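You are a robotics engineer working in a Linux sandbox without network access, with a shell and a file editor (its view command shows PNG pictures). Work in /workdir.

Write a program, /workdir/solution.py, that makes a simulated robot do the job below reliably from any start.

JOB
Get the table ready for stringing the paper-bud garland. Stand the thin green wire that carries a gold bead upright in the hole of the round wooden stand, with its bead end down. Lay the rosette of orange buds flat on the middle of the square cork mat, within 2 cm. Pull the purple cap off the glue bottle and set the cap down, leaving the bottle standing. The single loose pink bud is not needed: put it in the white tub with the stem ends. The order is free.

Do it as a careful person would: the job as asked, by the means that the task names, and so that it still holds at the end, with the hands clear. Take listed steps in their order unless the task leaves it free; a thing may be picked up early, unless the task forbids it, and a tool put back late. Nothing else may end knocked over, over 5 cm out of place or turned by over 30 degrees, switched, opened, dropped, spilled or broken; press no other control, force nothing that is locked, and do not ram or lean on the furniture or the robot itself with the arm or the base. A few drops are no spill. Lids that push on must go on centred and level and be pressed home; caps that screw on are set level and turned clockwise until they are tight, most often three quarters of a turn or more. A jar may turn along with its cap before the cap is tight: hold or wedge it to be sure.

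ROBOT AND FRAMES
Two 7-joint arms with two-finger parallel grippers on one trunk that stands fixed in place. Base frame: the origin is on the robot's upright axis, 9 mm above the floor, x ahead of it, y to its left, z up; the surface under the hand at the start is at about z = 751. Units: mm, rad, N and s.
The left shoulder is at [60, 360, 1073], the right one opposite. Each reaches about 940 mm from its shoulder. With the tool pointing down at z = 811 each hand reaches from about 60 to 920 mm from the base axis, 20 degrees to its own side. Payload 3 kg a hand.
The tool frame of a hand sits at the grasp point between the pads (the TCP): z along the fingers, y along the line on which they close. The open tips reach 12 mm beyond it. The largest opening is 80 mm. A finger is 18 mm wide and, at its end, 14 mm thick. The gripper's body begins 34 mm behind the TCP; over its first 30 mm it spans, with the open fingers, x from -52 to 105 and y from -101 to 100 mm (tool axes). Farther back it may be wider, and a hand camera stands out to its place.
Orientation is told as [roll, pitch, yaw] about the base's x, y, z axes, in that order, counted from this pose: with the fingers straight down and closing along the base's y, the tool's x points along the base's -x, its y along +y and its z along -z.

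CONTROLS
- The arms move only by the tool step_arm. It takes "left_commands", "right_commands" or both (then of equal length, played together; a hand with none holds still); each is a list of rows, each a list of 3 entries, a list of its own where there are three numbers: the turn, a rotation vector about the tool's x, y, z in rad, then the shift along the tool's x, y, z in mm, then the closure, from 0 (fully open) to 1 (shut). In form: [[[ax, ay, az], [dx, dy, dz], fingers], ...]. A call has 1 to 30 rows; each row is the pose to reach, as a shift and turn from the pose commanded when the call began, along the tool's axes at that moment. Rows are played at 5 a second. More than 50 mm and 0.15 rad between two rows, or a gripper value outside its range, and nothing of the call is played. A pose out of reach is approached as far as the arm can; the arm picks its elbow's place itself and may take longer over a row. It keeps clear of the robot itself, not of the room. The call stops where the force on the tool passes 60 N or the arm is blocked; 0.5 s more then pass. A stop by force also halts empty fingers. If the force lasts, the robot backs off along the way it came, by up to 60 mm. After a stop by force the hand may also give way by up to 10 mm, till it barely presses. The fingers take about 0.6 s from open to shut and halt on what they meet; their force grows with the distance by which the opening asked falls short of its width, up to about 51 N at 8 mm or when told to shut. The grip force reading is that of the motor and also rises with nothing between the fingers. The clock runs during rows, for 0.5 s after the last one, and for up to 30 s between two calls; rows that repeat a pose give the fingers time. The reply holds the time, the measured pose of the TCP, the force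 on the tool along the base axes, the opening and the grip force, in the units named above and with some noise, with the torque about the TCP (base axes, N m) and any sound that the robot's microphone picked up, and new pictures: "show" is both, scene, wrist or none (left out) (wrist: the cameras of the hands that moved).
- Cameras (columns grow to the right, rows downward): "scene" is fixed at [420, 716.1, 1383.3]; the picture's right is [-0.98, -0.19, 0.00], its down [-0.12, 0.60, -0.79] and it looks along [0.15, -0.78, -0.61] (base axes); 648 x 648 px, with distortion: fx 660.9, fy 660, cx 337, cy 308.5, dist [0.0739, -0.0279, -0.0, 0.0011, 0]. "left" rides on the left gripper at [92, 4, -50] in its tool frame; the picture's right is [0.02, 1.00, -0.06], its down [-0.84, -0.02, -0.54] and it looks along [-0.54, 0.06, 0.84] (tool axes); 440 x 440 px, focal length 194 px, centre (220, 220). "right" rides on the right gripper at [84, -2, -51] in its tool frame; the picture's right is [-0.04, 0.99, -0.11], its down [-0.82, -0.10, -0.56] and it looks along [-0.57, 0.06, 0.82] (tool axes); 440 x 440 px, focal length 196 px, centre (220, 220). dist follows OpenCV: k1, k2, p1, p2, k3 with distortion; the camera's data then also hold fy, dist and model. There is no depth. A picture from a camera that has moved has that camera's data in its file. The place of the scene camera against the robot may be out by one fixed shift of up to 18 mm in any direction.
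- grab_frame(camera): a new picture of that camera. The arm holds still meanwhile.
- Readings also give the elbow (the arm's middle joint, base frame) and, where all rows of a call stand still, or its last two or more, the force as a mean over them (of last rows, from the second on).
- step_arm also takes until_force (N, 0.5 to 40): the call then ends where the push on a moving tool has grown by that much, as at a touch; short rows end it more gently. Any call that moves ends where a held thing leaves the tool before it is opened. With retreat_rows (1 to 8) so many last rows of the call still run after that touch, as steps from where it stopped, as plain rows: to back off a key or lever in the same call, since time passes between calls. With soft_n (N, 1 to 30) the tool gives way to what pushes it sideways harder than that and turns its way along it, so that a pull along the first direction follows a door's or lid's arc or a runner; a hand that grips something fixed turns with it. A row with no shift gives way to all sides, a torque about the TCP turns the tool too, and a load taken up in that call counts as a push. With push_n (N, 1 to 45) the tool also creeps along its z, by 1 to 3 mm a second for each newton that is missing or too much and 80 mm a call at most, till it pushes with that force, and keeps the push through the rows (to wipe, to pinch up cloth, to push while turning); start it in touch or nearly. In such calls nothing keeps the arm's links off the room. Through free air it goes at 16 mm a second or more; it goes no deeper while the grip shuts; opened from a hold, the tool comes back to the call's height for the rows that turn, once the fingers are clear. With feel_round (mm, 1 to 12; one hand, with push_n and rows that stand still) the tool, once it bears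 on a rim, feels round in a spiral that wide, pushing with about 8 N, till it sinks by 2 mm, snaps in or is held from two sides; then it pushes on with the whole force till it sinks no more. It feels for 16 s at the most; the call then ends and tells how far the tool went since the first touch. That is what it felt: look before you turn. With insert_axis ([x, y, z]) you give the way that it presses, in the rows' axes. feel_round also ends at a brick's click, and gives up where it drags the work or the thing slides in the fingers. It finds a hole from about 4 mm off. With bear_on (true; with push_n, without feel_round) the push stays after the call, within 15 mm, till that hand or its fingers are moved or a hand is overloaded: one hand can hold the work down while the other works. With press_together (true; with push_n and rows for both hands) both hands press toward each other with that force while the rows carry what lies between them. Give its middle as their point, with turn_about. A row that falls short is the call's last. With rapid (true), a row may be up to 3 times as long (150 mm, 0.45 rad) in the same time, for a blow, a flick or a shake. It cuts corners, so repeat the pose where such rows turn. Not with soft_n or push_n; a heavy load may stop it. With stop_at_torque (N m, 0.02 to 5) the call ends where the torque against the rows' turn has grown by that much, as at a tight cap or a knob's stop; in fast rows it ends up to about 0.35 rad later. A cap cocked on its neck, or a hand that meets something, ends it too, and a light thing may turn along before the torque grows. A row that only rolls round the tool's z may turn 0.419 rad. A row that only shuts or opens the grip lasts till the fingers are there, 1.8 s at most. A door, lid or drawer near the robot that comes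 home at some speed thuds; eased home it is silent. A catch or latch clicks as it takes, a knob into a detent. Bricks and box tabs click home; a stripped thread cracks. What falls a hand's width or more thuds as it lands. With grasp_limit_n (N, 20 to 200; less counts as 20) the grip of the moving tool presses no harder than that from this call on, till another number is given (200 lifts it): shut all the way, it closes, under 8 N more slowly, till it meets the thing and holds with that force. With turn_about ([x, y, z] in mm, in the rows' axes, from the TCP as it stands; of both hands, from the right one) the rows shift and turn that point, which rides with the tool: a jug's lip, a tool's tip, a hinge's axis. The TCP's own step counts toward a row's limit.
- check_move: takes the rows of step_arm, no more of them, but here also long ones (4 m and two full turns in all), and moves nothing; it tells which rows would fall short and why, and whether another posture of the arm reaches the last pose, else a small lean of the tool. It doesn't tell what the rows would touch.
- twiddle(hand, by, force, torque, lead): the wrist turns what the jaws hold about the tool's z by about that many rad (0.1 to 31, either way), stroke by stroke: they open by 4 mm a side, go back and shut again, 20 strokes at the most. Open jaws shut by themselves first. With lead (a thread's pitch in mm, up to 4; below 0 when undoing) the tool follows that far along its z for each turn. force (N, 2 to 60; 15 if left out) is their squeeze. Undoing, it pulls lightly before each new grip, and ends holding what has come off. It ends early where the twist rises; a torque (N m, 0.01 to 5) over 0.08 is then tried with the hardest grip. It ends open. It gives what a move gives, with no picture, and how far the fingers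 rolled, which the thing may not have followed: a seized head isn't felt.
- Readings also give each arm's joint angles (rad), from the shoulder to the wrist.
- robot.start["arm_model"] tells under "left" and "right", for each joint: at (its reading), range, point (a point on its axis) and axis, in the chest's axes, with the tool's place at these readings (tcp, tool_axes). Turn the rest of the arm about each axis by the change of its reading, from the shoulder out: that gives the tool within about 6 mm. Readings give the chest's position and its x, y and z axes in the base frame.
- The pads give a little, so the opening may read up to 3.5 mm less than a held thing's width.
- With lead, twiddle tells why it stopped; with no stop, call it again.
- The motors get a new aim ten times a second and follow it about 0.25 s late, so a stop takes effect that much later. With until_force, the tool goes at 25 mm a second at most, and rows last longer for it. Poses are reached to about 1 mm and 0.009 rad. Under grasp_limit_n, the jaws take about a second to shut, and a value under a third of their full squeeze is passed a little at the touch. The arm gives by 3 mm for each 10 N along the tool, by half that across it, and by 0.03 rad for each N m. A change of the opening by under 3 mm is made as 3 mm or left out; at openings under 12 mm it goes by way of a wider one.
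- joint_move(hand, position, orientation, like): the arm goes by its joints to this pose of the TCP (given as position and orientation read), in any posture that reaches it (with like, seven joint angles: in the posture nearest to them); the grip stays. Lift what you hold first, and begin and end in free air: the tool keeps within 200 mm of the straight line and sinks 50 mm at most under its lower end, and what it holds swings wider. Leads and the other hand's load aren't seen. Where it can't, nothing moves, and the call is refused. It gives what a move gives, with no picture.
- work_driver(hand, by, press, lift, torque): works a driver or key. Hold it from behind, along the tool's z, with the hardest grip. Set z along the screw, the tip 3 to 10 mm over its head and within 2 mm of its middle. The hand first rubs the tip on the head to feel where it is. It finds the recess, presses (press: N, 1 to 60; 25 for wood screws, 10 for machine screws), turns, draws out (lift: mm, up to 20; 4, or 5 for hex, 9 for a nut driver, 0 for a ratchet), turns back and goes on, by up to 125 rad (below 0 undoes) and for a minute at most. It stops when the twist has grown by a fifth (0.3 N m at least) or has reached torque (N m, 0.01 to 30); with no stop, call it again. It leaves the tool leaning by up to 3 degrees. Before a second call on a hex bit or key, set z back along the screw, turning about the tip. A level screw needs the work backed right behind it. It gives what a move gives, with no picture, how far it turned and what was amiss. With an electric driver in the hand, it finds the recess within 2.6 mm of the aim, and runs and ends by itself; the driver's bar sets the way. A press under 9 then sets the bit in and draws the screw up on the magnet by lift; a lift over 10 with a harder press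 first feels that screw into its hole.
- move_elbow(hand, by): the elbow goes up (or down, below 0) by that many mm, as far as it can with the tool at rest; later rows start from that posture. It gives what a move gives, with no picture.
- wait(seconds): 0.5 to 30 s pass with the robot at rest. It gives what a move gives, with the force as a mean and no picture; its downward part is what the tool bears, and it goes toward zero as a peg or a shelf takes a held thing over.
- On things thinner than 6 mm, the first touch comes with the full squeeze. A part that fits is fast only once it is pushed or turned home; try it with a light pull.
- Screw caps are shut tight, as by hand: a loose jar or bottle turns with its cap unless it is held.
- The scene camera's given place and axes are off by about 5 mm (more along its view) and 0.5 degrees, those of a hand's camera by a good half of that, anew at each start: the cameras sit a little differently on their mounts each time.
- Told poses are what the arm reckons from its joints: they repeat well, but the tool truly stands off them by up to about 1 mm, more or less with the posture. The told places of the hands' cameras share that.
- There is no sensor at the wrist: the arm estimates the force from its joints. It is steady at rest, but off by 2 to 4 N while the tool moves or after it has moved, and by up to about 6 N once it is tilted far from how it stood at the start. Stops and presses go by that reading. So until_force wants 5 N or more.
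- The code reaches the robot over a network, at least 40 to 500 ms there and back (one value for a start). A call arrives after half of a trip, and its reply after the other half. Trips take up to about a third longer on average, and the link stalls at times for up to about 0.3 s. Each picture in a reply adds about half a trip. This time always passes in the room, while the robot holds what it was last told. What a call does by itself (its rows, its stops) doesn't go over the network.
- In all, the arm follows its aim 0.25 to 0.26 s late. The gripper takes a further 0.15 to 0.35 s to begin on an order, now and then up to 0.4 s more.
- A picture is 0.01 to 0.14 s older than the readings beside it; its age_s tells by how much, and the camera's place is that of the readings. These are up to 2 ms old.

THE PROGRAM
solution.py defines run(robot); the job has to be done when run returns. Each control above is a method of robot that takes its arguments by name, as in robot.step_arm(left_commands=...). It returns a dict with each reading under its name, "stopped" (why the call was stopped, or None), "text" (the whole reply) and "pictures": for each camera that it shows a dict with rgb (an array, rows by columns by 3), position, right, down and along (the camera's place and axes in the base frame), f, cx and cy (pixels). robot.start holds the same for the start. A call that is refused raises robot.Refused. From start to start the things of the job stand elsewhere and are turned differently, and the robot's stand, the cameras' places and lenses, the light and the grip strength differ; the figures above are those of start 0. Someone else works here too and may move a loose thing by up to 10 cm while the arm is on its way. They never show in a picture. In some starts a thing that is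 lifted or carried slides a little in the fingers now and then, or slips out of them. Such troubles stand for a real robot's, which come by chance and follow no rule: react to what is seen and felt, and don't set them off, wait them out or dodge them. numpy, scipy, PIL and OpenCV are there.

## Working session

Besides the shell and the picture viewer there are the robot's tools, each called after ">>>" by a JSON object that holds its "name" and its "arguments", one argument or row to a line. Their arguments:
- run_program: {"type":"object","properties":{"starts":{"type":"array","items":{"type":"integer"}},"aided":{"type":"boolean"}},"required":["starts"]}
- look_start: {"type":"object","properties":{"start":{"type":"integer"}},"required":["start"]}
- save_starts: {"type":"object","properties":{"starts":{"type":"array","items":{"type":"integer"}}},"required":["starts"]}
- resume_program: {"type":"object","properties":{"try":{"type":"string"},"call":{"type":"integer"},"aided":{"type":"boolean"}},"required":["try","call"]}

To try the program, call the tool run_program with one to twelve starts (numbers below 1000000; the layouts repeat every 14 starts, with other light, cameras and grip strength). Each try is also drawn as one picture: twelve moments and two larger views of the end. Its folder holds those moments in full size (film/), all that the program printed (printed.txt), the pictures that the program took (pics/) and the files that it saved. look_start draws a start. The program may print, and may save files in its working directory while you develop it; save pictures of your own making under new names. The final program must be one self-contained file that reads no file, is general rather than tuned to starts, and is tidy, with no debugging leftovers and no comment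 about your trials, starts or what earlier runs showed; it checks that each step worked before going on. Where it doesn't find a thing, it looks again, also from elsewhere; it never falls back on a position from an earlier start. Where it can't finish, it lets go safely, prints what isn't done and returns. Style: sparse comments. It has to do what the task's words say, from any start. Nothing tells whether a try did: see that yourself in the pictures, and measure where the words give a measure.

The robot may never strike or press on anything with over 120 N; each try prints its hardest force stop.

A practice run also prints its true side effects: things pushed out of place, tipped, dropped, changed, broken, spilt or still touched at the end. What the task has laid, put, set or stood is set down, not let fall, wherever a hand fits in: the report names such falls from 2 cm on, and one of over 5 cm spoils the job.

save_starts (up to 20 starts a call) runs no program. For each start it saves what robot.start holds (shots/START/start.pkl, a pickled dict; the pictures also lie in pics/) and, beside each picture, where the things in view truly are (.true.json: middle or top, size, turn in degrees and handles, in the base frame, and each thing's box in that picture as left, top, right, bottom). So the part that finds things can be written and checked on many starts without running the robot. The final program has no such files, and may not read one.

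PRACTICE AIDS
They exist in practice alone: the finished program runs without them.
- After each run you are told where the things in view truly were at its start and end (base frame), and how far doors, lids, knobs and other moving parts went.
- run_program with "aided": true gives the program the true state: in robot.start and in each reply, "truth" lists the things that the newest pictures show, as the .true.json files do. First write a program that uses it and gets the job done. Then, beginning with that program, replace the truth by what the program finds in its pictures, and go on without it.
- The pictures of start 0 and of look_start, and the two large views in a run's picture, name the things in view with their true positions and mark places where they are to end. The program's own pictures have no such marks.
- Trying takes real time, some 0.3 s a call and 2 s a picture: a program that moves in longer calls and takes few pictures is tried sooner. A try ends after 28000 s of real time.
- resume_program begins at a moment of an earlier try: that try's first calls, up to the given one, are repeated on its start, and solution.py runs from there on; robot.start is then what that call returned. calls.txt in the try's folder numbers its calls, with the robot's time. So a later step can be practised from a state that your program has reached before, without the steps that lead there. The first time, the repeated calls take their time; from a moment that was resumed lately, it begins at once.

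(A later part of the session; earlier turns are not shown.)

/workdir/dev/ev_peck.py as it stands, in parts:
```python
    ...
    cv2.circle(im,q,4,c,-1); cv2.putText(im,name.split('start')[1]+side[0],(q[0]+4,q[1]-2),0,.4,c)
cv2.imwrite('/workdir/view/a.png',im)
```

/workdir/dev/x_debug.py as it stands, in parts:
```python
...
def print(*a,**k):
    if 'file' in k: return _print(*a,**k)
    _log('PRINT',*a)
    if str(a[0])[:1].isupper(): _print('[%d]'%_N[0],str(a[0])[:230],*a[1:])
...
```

>>> {"name": "run_program", "arguments": {
  "starts": [170,171,172,173,174,175,176,177,178,179,180,181]
}}

```text
start 170: the program ran to its end; ended at 458 s after 304 calls; force stops 0; side effects: none; picture: runs/064_start170/film.png
truly, at the start (base frame, mm): garland wire middle [465.0, 61.0, 771.0], turned -105.0 degrees; wire stand middle [912.0, -39.0, 780.0], turned 3.0 degrees; bud rosette middle [372.0, -15.0, 771.0], turned 68.0 degrees; cork mat top [672.0, -60.0, 772.0], turned -114.0 degrees; glue bottle middle [717.0, -255.0, 828.0], turned -129.0 degrees; dyed paper bud middle [598.0, 367.0, 769.0], turned 126.0 degrees; white tub middle [729.0, 119.0, 782.0], turned -86.0 degrees; medium-stemmed paper bud middle [767.0, 271.0, 774.0], turned 55.0 degrees; long-stemmed paper bud middle [785.0, 253.0, 774.0], turned -19.0 degrees; medium-stemmed paper bud middle [789.0, 260.0, 774.0], turned -39.0 degrees; glue cap middle [717.0, -255.0, 882.0], turned -129.0 degrees; short-stemmed paper bud middle [804.0, 214.0, 775.0], turned -113.0 degrees; short-stemmed paper bud middle [825.0, 217.0, 774.0], turned -24.0 degrees; medium-stemmed paper bud middle [786.0, 315.0, 774.0], turned -74.0 degrees; short-stemmed paper bud middle [825.0, 208.0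, 774.0], turned 148.0 degrees; medium-stemmed paper bud middle [809.0, 303.0, 774.0], turned 68.0 degrees
truly, at the end (base frame, mm): garland wire middle [908.0, -62.0, 841.0], turned 65.0 degrees; wire stand middle [908.0, -62.0, 780.0], turned 11.0 degrees; bud rosette middle [672.0, -60.0, 777.0], turned 38.0 degrees; cork mat top [672.0, -60.0, 772.0], turned -114.0 degrees; glue bottle middle [716.0, -256.0, 828.0], turned -129.0 degrees; dyed paper bud middle [722.0, 130.0, 770.0], turned 126.0 degrees; white tub middle [729.0, 119.0, 782.0], turned -86.0 degrees; glue cap middle [521.0, -260.0, 778.0], turned -145.0 degrees; awl middle [640.0, -399.0, 774.0], turned -149.0 degrees; steel dish middle [691.0, 485.0, 779.0], turned -94.0 degrees
truly, parts that move: desk fan vanes turns from 0 (shut) to 180 (open) degrees: 0 at the start, 0 to 0 on the way, 0 at the end; thread drawer slides from 0 (shut) to 300 (open) mm: 0 at the start, 0 to 0 on the way, 0 at the end; paper drawer slides from 0 (shut) to 300 (open) mm: 57.4 at the start, 57.4 to 57.4 on the way, 57.4 at the end; desk fan speed dial turns from 0 (shut) to 120 (open) degrees: 0 at the start, 0 to 0 on the way, 0 at the end
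The table is ready.

start 171: the program ran to its end; ended at 277 s after 180 calls; force stops 0; side effects: none; picture: runs/064_start171/film.png
truly, at the start (base frame, mm): garland wire middle [456.0, 92.0, 769.0], turned -104.0 degrees; wire stand middle [825.0, -27.0, 779.0], turned 11.0 degrees; bud rosette middle [592.0, -114.0, 769.0], turned 45.0 degrees; cork mat top [670.0, 22.0, 771.0], turned -95.0 degrees; glue bottle middle [672.0, -166.0, 827.0], turned -162.0 degrees; dyed paper bud middle [496.0, 396.0, 767.0], turned 109.0 degrees; white tub middle [699.0, 212.0, 781.0], turned -82.0 degrees; glue cap middle [672.0, -166.0, 880.0], turned -162.0 degrees; awl middle [661.0, -308.0, 772.0], turned -85.0 degrees; medium-stemmed paper bud middle [725.0, 370.0, 772.0], turned 65.0 degrees; long-stemmed paper bud middle [746.0, 355.0, 772.0], turned -9.0 degrees; short-stemmed paper bud middle [771.0, 319.0, 773.0], turned -103.0 degrees; medium-stemmed paper bud middle [749.0, 362.0, 772.0], turned -29.0 degrees; cork mat middle [670.0, 22.0, 768.0], turned -92.0 degrees; short-stemmed paper bud middle [792.0, 325.0, 772.0], turned -14.0 degrees; short-stemmed paper bud middle [793.0, 317.0, 773.0], turned 157.0 degrees
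truly, at the end (base frame, mm): garland wire middle [826.0, -26.0, 839.0], turned 31.0 degrees; wire stand middle [826.0, -27.0, 779.0], turned 11.0 degrees; bud rosette middle [670.0, 22.0, 775.0], turned 57.0 degrees; cork mat top [670.0, 22.0, 771.0], turned -95.0 degrees; glue bottle middle [673.0, -167.0, 827.0], turned -163.0 degrees; dyed paper bud middle [692.0, 222.0, 768.0], turned 126.0 degrees; white tub middle [700.0, 212.0, 781.0], turned -82.0 degrees; steel dish middle [615.0, 568.0, 777.0], turned -85.0 degrees
truly, parts that move: desk fan vanes turns from 0 (shut) to 180 (open) degrees: 0 at the start, 0 to 0 on the way, 0 at the end; desk fan speed dial turns from 0 (shut) to 120 (open) degrees: 0 at the start, 0 to 0 on the way, 0 at the end
The table is ready.

start 172: the program ran to its end; ended at 422 s after 226 calls; force stops 0; side effects: none; picture: runs/064_start172/film.png
truly, at the start (base frame, mm): garland wire middle [486.0, 53.0, 770.0], turned -86.0 degrees; wire stand middle [915.0, 20.0, 780.0], turned -117.0 degrees; bud rosette middle [449.0, -54.0, 770.0], turned 6.0 degrees; cork mat top [690.0, -24.0, 772.0], turned -98.0 degrees; glue bottle middle [643.0, -230.0, 828.0], turned 83.0 degrees; dyed paper bud middle [601.0, 242.0, 769.0], turned -126.0 degrees; white tub middle [713.0, 152.0, 782.0], turned -90.0 degrees; glue cap middle [643.0, -230.0, 882.0], turned 83.0 degrees; awl middle [661.0, -370.0, 774.0], turned -88.0 degrees; medium-stemmed paper bud middle [762.0, 303.0, 774.0], turned 62.0 degrees; short-stemmed paper bud middle [806.0, 250.0, 774.0], turned -106.0 degrees; cork mat middle [690.0, -24.0, 769.0], turned -95.0 degrees; steel dish middle [663.0, 506.0, 780.0], turned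 -88.0 degrees; bud rosette middle [860.0, -199.0, 774.0], turned -88.0 degrees; bud rosette middle [864.0, -265.0, 774.0], turned -71.0 degrees; black plate middle [855.0, 333.0, 777.0], turned -88.0 degrees
truly, at the end (base frame, mm): garland wire middle [908.0, 54.0, 841.0], turned 52.0 degrees; wire stand middle [908.0, 53.0, 780.0], turned -113.0 degrees; bud rosette middle [689.0, -23.0, 776.0], turned 8.0 degrees; cork mat top [690.0, -24.0, 772.0], turned -98.0 degrees; glue bottle middle [643.0, -229.0, 828.0], turned 83.0 degrees; dyed paper bud middle [701.0, 145.0, 770.0], turned -150.0 degrees; white tub middle [713.0, 152.0, 782.0], turned -90.0 degrees; steel dish middle [663.0, 506.0, 780.0], turned -88.0 degrees; glue cap middle [540.0, -261.0, 778.0], turned 63.0 degrees; awl middle [661.0, -370.0, 774.0], turned -88.0 degrees
truly, parts that move: desk fan vanes turns from 0 (shut) to 180 (open) degrees: 0 at the start, 0 to 0 on the way, 0 at the end; desk fan speed dial turns from 0 (shut) to 120 (open) degrees: 0 at the start, 0 to 0 on the way, 0 at the end
The table is ready.

start 173: the program ran to its end; ended at 349 s after 206 calls; force stops 0; side effects: none; picture: runs/064_start173/film.png
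truly, at the start (base frame, mm): garland wire middle [403.0, 131.0, 772.0], turned -84.0 degrees; wire stand middle [585.0, -78.0, 782.0], turned -19.0 degrees; bud rosette middle [356.0, 35.0, 772.0], turned 160.0 degrees; cork mat top [617.0, 85.0, 774.0], turned -73.0 degrees; glue bottle middle [493.0, -19.0, 830.0], turned -78.0 degrees; dyed paper bud middle [522.0, 290.0, 770.0], turned -30.0 degrees; white tub middle [649.0, 270.0, 784.0], turned -87.0 degrees; glue cap middle [493.0, -19.0, 884.0], turned -78.0 degrees; awl middle [550.0, -247.0, 775.0], turned -88.0 degrees; cork mat middle [617.0, 85.0, 771.0], turned -70.0 degrees; white card disc middle [688.0, 192.0, 769.0], turned -84.0 degrees; white card disc middle [692.0, 208.0, 768.0], turned -84.0 degrees; white card disc middle [700.0, 198.0, 769.0], turned -84.0 degrees; printed card disc middle [711.0, 164.0, 768.0], turned -114.0 degrees; white card disc middle [726.0, 203.0, 768.0], turned -111.0 degrees; printed card disc middle [747.0, 258.0, 768.0], turned -75.0 degrees
truly, at the end (base frame, mm): garland wire middle [586.0, -78.0, 842.0], turned -139.0 degrees; wire stand middle [586.0, -77.0, 782.0], turned -19.0 degrees; bud rosette middle [617.0, 85.0, 778.0], turned 155.0 degrees; cork mat top [617.0, 85.0, 774.0], turned -73.0 degrees; glue bottle middle [493.0, -19.0, 830.0], turned -78.0 degrees; dyed paper bud middle [658.0, 276.0, 772.0], turned 33.0 degrees; white tub middle [649.0, 270.0, 784.0], turned -87.0 degrees; steel dish middle [558.0, 610.0, 781.0], turned -24.0 degrees; medium-stemmed paper bud middle [666.0, 511.0, 776.0], turned -15.0 degrees; long-stemmed paper bud middle [662.0, 539.0, 776.0], turned -137.0 degrees; glue cap middle [460.0, -221.0, 780.0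], turned -80.0 degrees; long-stemmed paper bud middle [664.0, 534.0, 776.0], turned -149.0 degrees; medium-stemmed paper bud middle [681.0, 488.0, 776.0], turned -44.0 degrees; medium-stemmed paper bud middle [683.0, 508.0, 775.0], turned -32.0 degrees; medium-stemmed paper bud middle [683.0, 532.0, 782.0], turned -94.0 degrees; long-stemmed paper bud middle [679.0, 554.0, 775.0], turned -84.0 degrees
truly, parts that move: desk fan vanes turns from 0 (shut) to 180 (open) degrees: 0 at the start, 0 to 0 on the way, 0 at the end; paper drawer slides from 0 (shut) to 300 (open) mm: 0 at the start, 0 to 0 on the way, 0 at the end; thread drawer slides from 0 (shut) to 300 (open) mm: 36.1 at the start, 36.1 to 36.1 on the way, 36.1 at the end; desk fan speed dial turns from 0 (shut) to 120 (open) degrees: 0 at the start, 0 to 0 on the way, 0 at the end
The table is ready.

start 174: the program ran to its end; ended at 528 s after 334 calls; force stops 0; side effects: none; picture: runs/064_start174/film.png
truly, at the start (base frame, mm): garland wire middle [397.0, 49.0, 759.0], turned -74.0 degrees; wire stand middle [686.0, -168.0, 769.0], turned -90.0 degrees; bud rosette middle [448.0, -36.0, 759.0], turned -100.0 degrees; cork mat top [620.0, -48.0, 761.0], turned -107.0 degrees; glue bottle middle [704.0, -327.0, 817.0], turned -87.0 degrees; dyed paper bud middle [526.0, 229.0, 757.0], turned -129.0 degrees; white tub middle [651.0, 140.0, 771.0], turned -83.0 degrees; glue cap middle [704.0, -327.0, 870.0], turned -87.0 degrees; awl middle [644.0, -368.0, 762.0], turned -92.0 degrees; desk fan vanes middle [932.0, -317.0, 945.0], turned to 0.0 degrees (shut 0.0, open 180.0); medium-stemmed paper bud middle [687.0, 300.0, 762.0], turned 61.0 degrees; cork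 mat middle [620.0, -48.0, 758.0], turned -104.0 degrees; white card disc middle [702.0, 46.0, 755.0], turned -123.0 degrees; long-stemmed paper bud middle [707.0, 284.0, 762.0], turned -13.0 degrees; printed card disc middle [730.0, 103.0, 755.0], turned -76.0 degrees; medium-stemmed paper bud middle [711.0, 291.0, 762.0], turned -33.0 degrees
truly, at the end (base frame, mm): garland wire middle [686.0, -168.0, 829.0], turned -6.0 degrees; wire stand middle [686.0, -168.0, 769.0], turned -90.0 degrees; bud rosette middle [620.0, -46.0, 765.0], turned -136.0 degrees; cork mat top [620.0, -48.0, 761.0], turned -107.0 degrees; glue bottle middle [705.0, -330.0, 817.0], turned -87.0 degrees; dyed paper bud middle [639.0, 133.0, 758.0], turned -142.0 degrees; white tub middle [650.0, 140.0, 771.0], turned -83.0 degrees; steel dish middle [589.0, 504.0, 769.0], turned -88.0 degrees; glue cap middle [459.0, -238.0, 767.0], turned -86.0 degrees; awl middle [643.0, -368.0, 762.0], turned -91.0 degrees; punch button middle [734.0, 584.0, 799.0], slid to -0.0 (shut 0.0, open 8.0); medium-stemmed paper bud middle [696.0, 373.0, 762.0], turned -39.0 degrees
truly, parts that move: desk fan vanes turns from 0 (shut) to 180 (open) degrees: 0 at the start, 0 to 0 on the way, 0 at the end; punch button slides from 0 (shut) to 8 (open) mm: -0 at the start, -0 to -0 on the way, -0 at the end; desk fan speed dial turns from 0 (shut) to 120 (open) degrees: 0 at the start, 0 to 0 on the way, 0 at the end
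Could not put the bottle back: the bottle slid in the fingers.
Could not put the bottle back: the bottle slid in the fingers.
The table is ready.

start 175: the program ran to its end; ended at 294 s after 185 calls; force stops 0; side effects: none; picture: runs/064_start175/film.png
truly, at the start (base frame, mm): garland wire middle [348.0, -32.0, 770.0], turned -99.0 degrees; wire stand middle [793.0, -48.0, 780.0], turned 8.0 degrees; bud rosette middle [403.0, -100.0, 770.0], turned -151.0 degrees; cork mat top [561.0, -119.0, 772.0], turned -74.0 degrees; glue bottle middle [470.0, -207.0, 828.0], turned 87.0 degrees; dyed paper bud middle [451.0, 142.0, 768.0], turned -69.0 degrees; white tub middle [574.0, 59.0, 782.0], turned -66.0 degrees; glue cap middle [470.0, -207.0, 881.0], turned 87.0 degrees; medium-stemmed paper bud middle [675.0, 209.0, 773.0], turned 110.0 degrees; long-stemmed paper bud middle [700.0, 214.0, 773.0], turned 36.0 degrees; medium-stemmed paper bud middle [697.0, 221.0, 773.0], turned 16.0 degrees; short-stemmed paper bud middle [743.0, 207.0, 774.0], turned -58.0 degrees; printed card disc middle [653.0, 84.0, 766.0], turned -81.0 degrees; short-stemmed paper bud middle [753.0, 226.0, 774.0], turned 31.0 degrees; medium-stemmed paper bud middle [674.0, 262.0, 773.0], turned 123.0 degrees; medium-stemmed paper bud middle [650.0, 250.0, 774.0], turned -19.0 degrees
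truly, at the end (base frame, mm): garland wire middle [793.0, -49.0, 840.0], turned 38.0 degrees; wire stand middle [793.0, -48.0, 780.0], turned 8.0 degrees; bud rosette middle [561.0, -119.0, 776.0], turned 64.0 degrees; cork mat top [561.0, -119.0, 772.0], turned -74.0 degrees; glue bottle middle [471.0, -207.0, 828.0], turned 87.0 degrees; dyed paper bud middle [574.0, 50.0, 770.0], turned -94.0 degrees; white tub middle [575.0, 60.0, 782.0], turned -66.0 degrees; awl middle [472.0, -431.0, 773.0], turned -35.0 degrees; steel dish middle [496.0, 417.0, 779.0], turned -58.0 degrees; printed card strip middle [515.0, 578.0, 766.0], turned -82.0 degrees; printed card strip middle [513.0, 633.0, 766.0], turned -89.0 degrees; disc punch middle [657.0, 514.0, 786.0], turned -86.0 degrees; medium-stemmed paper bud middle [626.0, 353.0, 774.0], turned -109.0 degrees; medium-stemmed paper bud middle [629.0, 348.0, 773.0], turned -125.0 degrees; medium-stemmed paper bud middle [642.0, 352.0, 778.0], turned 30.0 degrees; long-stemmed paper bud middle [614.0, 324.0, 775.0], turned -159.0 degrees
truly, parts that move: desk fan vanes turns from 0 (shut) to 180 (open) degrees: 0 at the start, 0 to 0 on the way, 0 at the end; thread drawer slides from 0 (shut) to 300 (open) mm: 28 at the start, 28 to 28 on the way, 28 at the end
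The table is ready.

start 176: the program ran to its end; ended at 358 s after 200 calls; force stops 0; side effects: none; picture: runs/064_start176/film.png
truly, at the start (base frame, mm): garland wire middle [353.0, 48.0, 770.0], turned -102.0 degrees; wire stand middle [892.0, 59.0, 780.0], turned -121.0 degrees; bud rosette middle [381.0, 126.0, 770.0], turned -54.0 degrees; cork mat top [573.0, -63.0, 772.0], turned -111.0 degrees; glue bottle middle [562.0, -259.0, 828.0], turned 0.0 degrees; dyed paper bud middle [409.0, 233.0, 768.0], turned -37.0 degrees; white tub middle [627.0, 129.0, 782.0], turned -92.0 degrees; glue cap middle [562.0, -259.0, 881.0], turned 0.0 degrees; desk fan vanes middle [849.0, -364.0, 956.0], turned to 0.0 degrees (shut 0.0, open 180.0); short-stemmed paper bud middle [649.0, 281.0, 774.0], turned -148.0 degrees; short-stemmed paper bud middle [663.0, 264.0, 774.0], turned 113.0 degrees; long-stemmed paper bud middle [656.0, 325.0, 773.0], turned -54.0 degrees; short-stemmed paper bud middle [668.0, 271.0, 773.0], turned -59.0 degrees; medium-stemmed paper bud middle [651.0, 350.0, 773.0], turned 20.0 degrees; medium-stemmed paper bud middle [663.0, 328.0, 773.0], turned -74.0 degrees; short-stemmed paper bud middle [680.0, 253.0, 775.0], turned -47.0 degrees
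truly, at the end (base frame, mm): garland wire middle [894.0, 59.0, 840.0], turned 54.0 degrees; wire stand middle [894.0, 59.0, 780.0], turned -122.0 degrees; bud rosette middle [574.0, -62.0, 776.0], turned -34.0 degrees; cork mat top [573.0, -63.0, 772.0], turned -111.0 degrees; glue bottle middle [562.0, -260.0, 828.0], turned 0.0 degrees; dyed paper bud middle [632.0, 117.0, 771.0], turned -65.0 degrees; white tub middle [627.0, 128.0, 782.0], turned -92.0 degrees; awl middle [496.0, -387.0, 773.0], turned -93.0 degrees; steel dish middle [583.0, 485.0, 779.0], turned -93.0 degrees; printed card strip middle [617.0, 634.0, 766.0], turned -89.0 degrees; medium-stemmed paper bud middle [651.0, 350.0, 773.0], turned 20.0 degrees; long-stemmed paper bud middle [656.0, 325.0, 773.0], turned -54.0 degrees; punch button middle [734.0, 552.0, 810.0], slid to -0.0 (shut 0.0, open 8.0); medium-stemmed paper bud middle [663.0, 328.0, 773.0], turned -74.0 degrees
truly, parts that move: desk fan vanes turns from 0 (shut) to 180 (open) degrees: 0 at the start, 0 to 0 on the way, 0 at the end; punch button slides from 0 (shut) to 8 (open) mm: -0 at the start, -0 to -0 on the way, -0 at the end; desk fan speed dial turns from 0 (shut) to 120 (open) degrees: 0 at the start, 0 to 0 on the way, 0 at the end
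The table is ready.

start 177: the program ran to its end; ended at 299 s after 178 calls; force stops 0; side effects: none; picture: runs/064_start177/film.png
truly, at the start (base frame, mm): garland wire middle [455.0, 17.0, 764.0], turned -107.0 degrees; wire stand middle [604.0, -267.0, 774.0], turned -1.0 degrees; bud rosette middle [420.0, -132.0, 764.0], turned -96.0 degrees; cork mat top [630.0, -95.0, 766.0], turned -99.0 degrees; glue bottle middle [520.0, -74.0, 822.0], turned 98.0 degrees; dyed paper bud middle [553.0, 313.0, 763.0], turned 89.0 degrees; white tub middle [675.0, 89.0, 776.0], turned -70.0 degrees; glue cap middle [520.0, -74.0, 876.0], turned 98.0 degrees; awl middle [562.0, -418.0, 767.0], turned -95.0 degrees; cork mat middle [630.0, -95.0, 763.0], turned -96.0 degrees; bud rosette middle [782.0, -274.0, 768.0], turned -95.0 degrees; long-stemmed paper bud middle [769.0, 217.0, 767.0], turned -20.0 degrees; medium-stemmed paper bud middle [773.0, 223.0, 768.0], turned -40.0 degrees; desk fan vanes middle [916.0, -408.0, 951.0], turned to 0.0 degrees (shut 0.0, open 180.0); bud rosette middle [777.0, -340.0, 768.0], turned -78.0 degrees; stem end middle [690.0, 96.0, 762.0], turned 13.0 degrees
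truly, at the end (base frame, mm): garland wire middle [605.0, -268.0, 835.0], turned 92.0 degrees; wire stand middle [605.0, -268.0, 774.0], turned -1.0 degrees; bud rosette middle [629.0, -96.0, 770.0], turned 52.0 degrees; cork mat top [630.0, -95.0, 766.0], turned -99.0 degrees; glue bottle middle [520.0, -74.0, 822.0], turned 97.0 degrees; dyed paper bud middle [684.0, 92.0, 764.0], turned 18.0 degrees; white tub middle [675.0, 89.0, 776.0], turned -70.0 degrees; awl middle [562.0, -418.0, 767.0], turned -95.0 degrees; steel dish middle [680.0, 451.0, 773.0], turned -95.0 degrees; glue cap middle [500.0, 202.0, 772.0], turned 97.0 degrees
truly, parts that move: desk fan vanes turns from 0 (shut) to 180 (open) degrees: 0 at the start, 0 to 0 on the way, 0 at the end
The table is ready.

start 178: the program ran to its end; ended at 464 s after 229 calls; force stops 0; side effects: none; picture: runs/064_start178/film.png
truly, at the start (base frame, mm): garland wire middle [479.0, 90.0, 772.0], turned -83.0 degrees; wire stand middle [938.0, 143.0, 782.0], turned 125.0 degrees; bud rosette middle [586.0, 7.0, 772.0], turned 89.0 degrees; cork mat top [687.0, 11.0, 774.0], turned -99.0 degrees; glue bottle middle [612.0, -124.0, 830.0], turned -11.0 degrees; dyed paper bud middle [568.0, 226.0, 771.0], turned 120.0 degrees; white tub middle [709.0, 190.0, 784.0], turned -74.0 degrees; glue cap middle [612.0, -124.0, 884.0], turned -11.0 degrees; awl middle [657.0, -317.0, 775.0], turned -86.0 degrees; cork mat middle [687.0, 11.0, 771.0], turned -96.0 degrees; bud rosette middle [855.0, -205.0, 776.0], turned -69.0 degrees; medium-stemmed paper bud middle [735.0, 359.0, 776.0], turned 64.0 degrees; bud rosette middle [850.0, -139.0, 776.0], turned -86.0 degrees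; long-stemmed paper bud middle [756.0, 344.0, 775.0], turned -11.0 degrees; medium-stemmed paper bud middle [759.0, 350.0, 776.0], turned -30.0 degrees; short-stemmed paper bud middle [781.0, 307.0, 776.0], turned -104.0 degrees
truly, at the end (base frame, mm): garland wire middle [930.0, 155.0, 843.0], turned 88.0 degrees; wire stand middle [931.0, 156.0, 782.0], turned 128.0 degrees; bud rosette middle [686.0, 12.0, 778.0], turned 113.0 degrees; cork mat top [687.0, 11.0, 774.0], turned -99.0 degrees; glue bottle middle [611.0, -124.0, 830.0], turned -11.0 degrees; dyed paper bud middle [699.0, 199.0, 772.0], turned 136.0 degrees; white tub middle [709.0, 189.0, 784.0], turned -74.0 degrees; steel dish middle [630.0, 559.0, 782.0], turned -86.0 degrees
truly, parts that move: desk fan vanes turns from 0 (shut) to 180 (open) degrees: 0 at the start, 0 to 0 on the way, 0 at the end
The table is ready.

start 179: the program ran to its end; ended at 299 s after 178 calls; force stops 0; side effects: none; picture: runs/064_start179/film.png
truly, at the start (base frame, mm): garland wire middle [387.0, 82.0, 764.0], turned -100.0 degrees; wire stand middle [843.0, -60.0, 774.0], turned -76.0 degrees; bud rosette middle [397.0, -120.0, 764.0], turned 109.0 degrees; cork mat top [594.0, 10.0, 766.0], turned -88.0 degrees; glue bottle middle [600.0, -110.0, 822.0], turned -12.0 degrees; dyed paper bud middle [541.0, 341.0, 763.0], turned 50.0 degrees; white tub middle [626.0, 215.0, 776.0], turned -88.0 degrees; glue cap middle [600.0, -110.0, 876.0], turned -12.0 degrees; awl middle [554.0, -329.0, 768.0], turned -90.0 degrees; bud rosette middle [760.0, -232.0, 768.0], turned -73.0 degrees; desk fan vanes middle [905.0, -287.0, 951.0], turned to 0.0 degrees (shut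 0.0, open 180.0); bud rosette middle [760.0, -166.0, 768.0], turned -90.0 degrees; steel tray middle [790.0, -199.0, 767.0], turned -90.0 degrees; bud rosette middle [820.0, -167.0, 768.0], turned -56.0 degrees; desk fan speed dial middle [898.0, -281.0, 808.0], turned to 0.0 degrees (shut 0.0, open 120.0); desk fan middle [946.0, -320.0, 904.0], turned -128.0 degrees
truly, at the end (base frame, mm): garland wire middle [844.0, -59.0, 835.0], turned 38.0 degrees; wire stand middle [844.0, -59.0, 774.0], turned -76.0 degrees; bud rosette middle [593.0, 11.0, 770.0], turned 169.0 degrees; cork mat top [594.0, 10.0, 766.0], turned -88.0 degrees; glue bottle middle [600.0, -110.0, 822.0], turned -12.0 degrees; dyed paper bud middle [636.0, 220.0, 764.0], turned 29.0 degrees; white tub middle [626.0, 215.0, 776.0], turned -88.0 degrees; steel dish middle [594.0, 547.0, 774.0], turned -90.0 degrees; awl middle [554.0, -329.0, 768.0], turned -90.0 degrees; printed card strip middle [620.0, 697.0, 761.0], turned -86.0 degrees
truly, parts that move: desk fan vanes turns from 0 (shut) to 180 (open) degrees: 0 at the start, 0 to 0 on the way, 0 at the end; desk fan speed dial turns from 0 (shut) to 120 (open) degrees: 0 at the start, 0 to 0 on the way, 0 at the end
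The table is ready.

start 180: the program ran to its end; ended at 438 s after 260 calls; force stops 0; side effects: none; picture: runs/064_start180/film.png
truly, at the start (base frame, mm): garland wire middle [464.0, 136.0, 765.0], turned -89.0 degrees; wire stand middle [851.0, 52.0, 775.0], turned -100.0 degrees; bud rosette middle [443.0, 11.0, 765.0], turned 97.0 degrees; cork mat top [658.0, 70.0, 767.0], turned -76.0 degrees; glue bottle middle [752.0, -287.0, 823.0], turned 159.0 degrees; dyed paper bud middle [394.0, 450.0, 763.0], turned 47.0 degrees; white tub middle [673.0, 289.0, 777.0], turned -93.0 degrees; glue cap middle [752.0, -287.0, 877.0], turned 159.0 degrees; awl middle [661.0, -258.0, 768.0], turned -84.0 degrees; medium-stemmed paper bud middle [712.0, 421.0, 768.0], turned 66.0 degrees; cork mat middle [658.0, 70.0, 764.0], turned -73.0 degrees; long-stemmed paper bud middle [733.0, 406.0, 768.0], turned -8.0 degrees; medium-stemmed paper bud middle [736.0, 413.0, 768.0], turned -28.0 degrees; printed card disc middle [732.0, 190.0, 761.0], turned -45.0 degrees; white card disc middle [747.0, 210.0, 761.0], turned -84.0 degrees; short-stemmed paper bud middle [759.0, 371.0, 769.0], turned -102.0 degrees
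truly, at the end (base frame, mm): garland wire middle [852.0, 52.0, 836.0], turned 53.0 degrees; wire stand middle [851.0, 52.0, 775.0], turned -100.0 degrees; bud rosette middle [656.0, 71.0, 771.0], turned 122.0 degrees; cork mat top [658.0, 70.0, 767.0], turned -76.0 degrees; glue bottle middle [752.0, -287.0, 823.0], turned 159.0 degrees; dyed paper bud middle [679.0, 297.0, 765.0], turned 59.0 degrees; white tub middle [673.0, 289.0, 777.0], turned -93.0 degrees; steel dish middle [598.0, 617.0, 775.0], turned -84.0 degrees; medium-stemmed paper bud middle [715.0, 494.0, 769.0], turned -34.0 degrees
truly, parts that move: desk fan vanes turns from 0 (shut) to 180 (open) degrees: 0 at the start, 0 to 0 on the way, 0 at the end; paper drawer slides from 0 (shut) to 300 (open) mm: 0 at the start, 0 to 0 on the way, 0 at the end; desk fan speed dial turns from 0 (shut) to 120 (open) degrees: 0 at the start, 0 to 0 on the way, 0 at the end
The table is ready.

start 181: the program ran to its end; ended at 461 s after 289 calls; force stops 0; side effects: none; picture: runs/064_start181/film.png
truly, at the start (base frame, mm): garland wire middle [302.0, -11.0, 772.0], turned -79.0 degrees; wire stand middle [516.0, -205.0, 782.0], turned 60.0 degrees; bud rosette middle [345.0, -230.0, 772.0], turned 97.0 degrees; cork mat top [506.0, -81.0, 774.0], turned -92.0 degrees; glue bottle middle [807.0, -137.0, 830.0], turned -83.0 degrees; dyed paper bud middle [507.0, 204.0, 770.0], turned -50.0 degrees; white tub middle [541.0, 100.0, 784.0], turned -70.0 degrees; short-stemmed paper bud middle [654.0, 182.0, 776.0], turned 151.0 degrees; short-stemmed paper bud middle [633.0, 187.0, 776.0], turned -109.0 degrees; short-stemmed paper bud middle [675.0, 183.0,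 777.0], turned -9.0 degrees; short-stemmed paper bud middle [654.0, 191.0, 775.0], turned -21.0 degrees; short-stemmed paper bud middle [683.0, 181.0, 776.0], turned 121.0 degrees; short-stemmed paper bud middle [674.0, 200.0, 776.0], turned -87.0 degrees; long-stemmed paper bud middle [611.0, 225.0, 775.0], turned -15.0 degrees; long-stemmed paper bud middle [730.0, 183.0, 775.0], turned 17.0 degrees; long-stemmed paper bud middle [728.0, 188.0, 775.0], turned 0.0 degrees
truly, at the end (base frame, mm): garland wire middle [517.0, -205.0, 842.0], turned 110.0 degrees; wire stand middle [517.0, -205.0, 782.0], turned 60.0 degrees; bud rosette middle [506.0, -82.0, 778.0], turned 166.0 degrees; cork mat top [506.0, -81.0, 774.0], turned -92.0 degrees; glue bottle middle [807.0, -137.0, 830.0], turned -83.0 degrees; dyed paper bud middle [544.0, 90.0, 771.0], turned -71.0 degrees; white tub middle [541.0, 101.0, 784.0], turned -69.0 degrees; steel dish middle [504.0, 451.0, 782.0], turned -91.0 degrees; awl middle [470.0, -387.0, 775.0], turned -38.0 degrees; printed card strip middle [531.0, 600.0, 768.0], turned -87.0 degrees; punch button middle [652.0, 523.0, 812.0], slid to -0.0 (shut 0.0, open 8.0); printed card strip middle [534.0, 655.0, 768.0], turned -94.0 degrees; disc punch middle [667.0, 523.0, 788.0], turned -91.0 degrees; medium-stemmed paper bud middle [604.0, 314.0, 775.0], turned -41.0 degrees; long-stemmed paper bud middle [614.0, 340.0, 776.0], turned -163.0 degrees; long-stemmed paper bud middle [613.0, 335.0, 776.0], turned -176.0 degrees
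truly, parts that move: desk fan vanes turns from 0 (shut) to 180 (open) degrees: 0 at the start, 0 to 0 on the way, 0 at the end; punch button slides from 0 (shut) to 8 (open) mm: -0 at the start, -0 to -0 on the way, -0 at the end; desk fan speed dial turns from 0 (shut) to 120 (open) degrees: 0 at the start, 0 to 0 on the way, 0 at the end
The table is ready.
```

View /workdir/runs/064_start178/film.png

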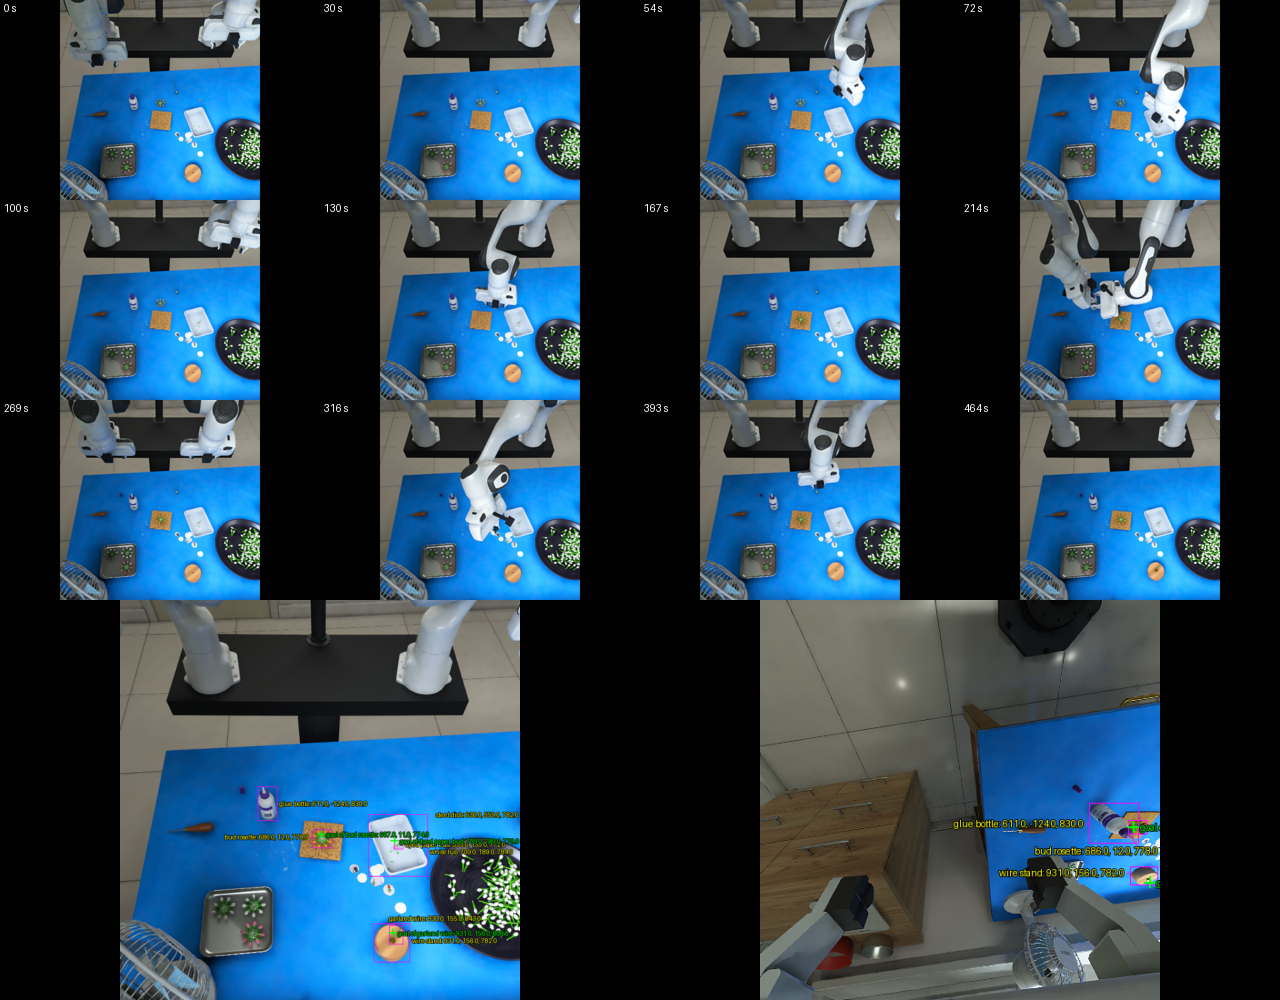

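```bash
cd /workdir && ls runs/064_start178 runs/064_start178/film; ls runs/064_start178/pics | tail -12; tail -12 runs/064_start178/calls.txt | cut -c1-150
```

```text
runs/064_start178:
calls.txt
film
film.png
pics
printed.txt
solution.py

runs/064_start178/film:
00_0s.png
01_30s.png
02_54s.png
03_72s.png
04_100s.png
05_130s.png
06_167s.png
07_214s.png
08_269s.png
09_316s.png
10_393s.png
11_464s.png
250_left.json
250_left.png
255_left.json
255_left.png
264_left.json
264_left.png
265_right.json
265_right.png
267_left.json
267_left.png
268_right.json
268_right.png
218 444.3 s step_arm
219 445.7 s joint_move
220 447.9 s joint_move
221 450.4 s joint_move
222 453.0 s joint_move
223 455.8 s step_arm
224 456.3 s grab_frame
225 457.0 s grab_frame
226 459.4 s step_arm
227 459.9 s grab_frame
228 460.6 s grab_frame
229 464.2 s step_arm
```

```bash
cd /workdir && cat > dev/ends.py <<'E'
import sys,glob,cv2,numpy as np
ims=[]
for d in sorted(glob.glob('/workdir/runs/%s_*'%sys.argv[1])):
    im=cv2.imread(sorted(glob.glob(d+'/film/*.png'))[-1]); h,w=im.shape[:2]
    im=cv2.resize(im[int(h*.3):,:],(480,336),interpolation=cv2.INTER_AREA); cv2.putText(im,d.split('start')[-1],(4,18),0,.6,(0,255,255),2); ims.append(im)
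while len(ims)%3: ims.append(ims[0]*0)
cv2.imwrite('/workdir/view/a.png',np.vstack([np.hstack(ims[k:k+3]) for k in range(0,len(ims),3)])); print(h,w)
E
python dev/ends.py 064
```

```text
400 640
```

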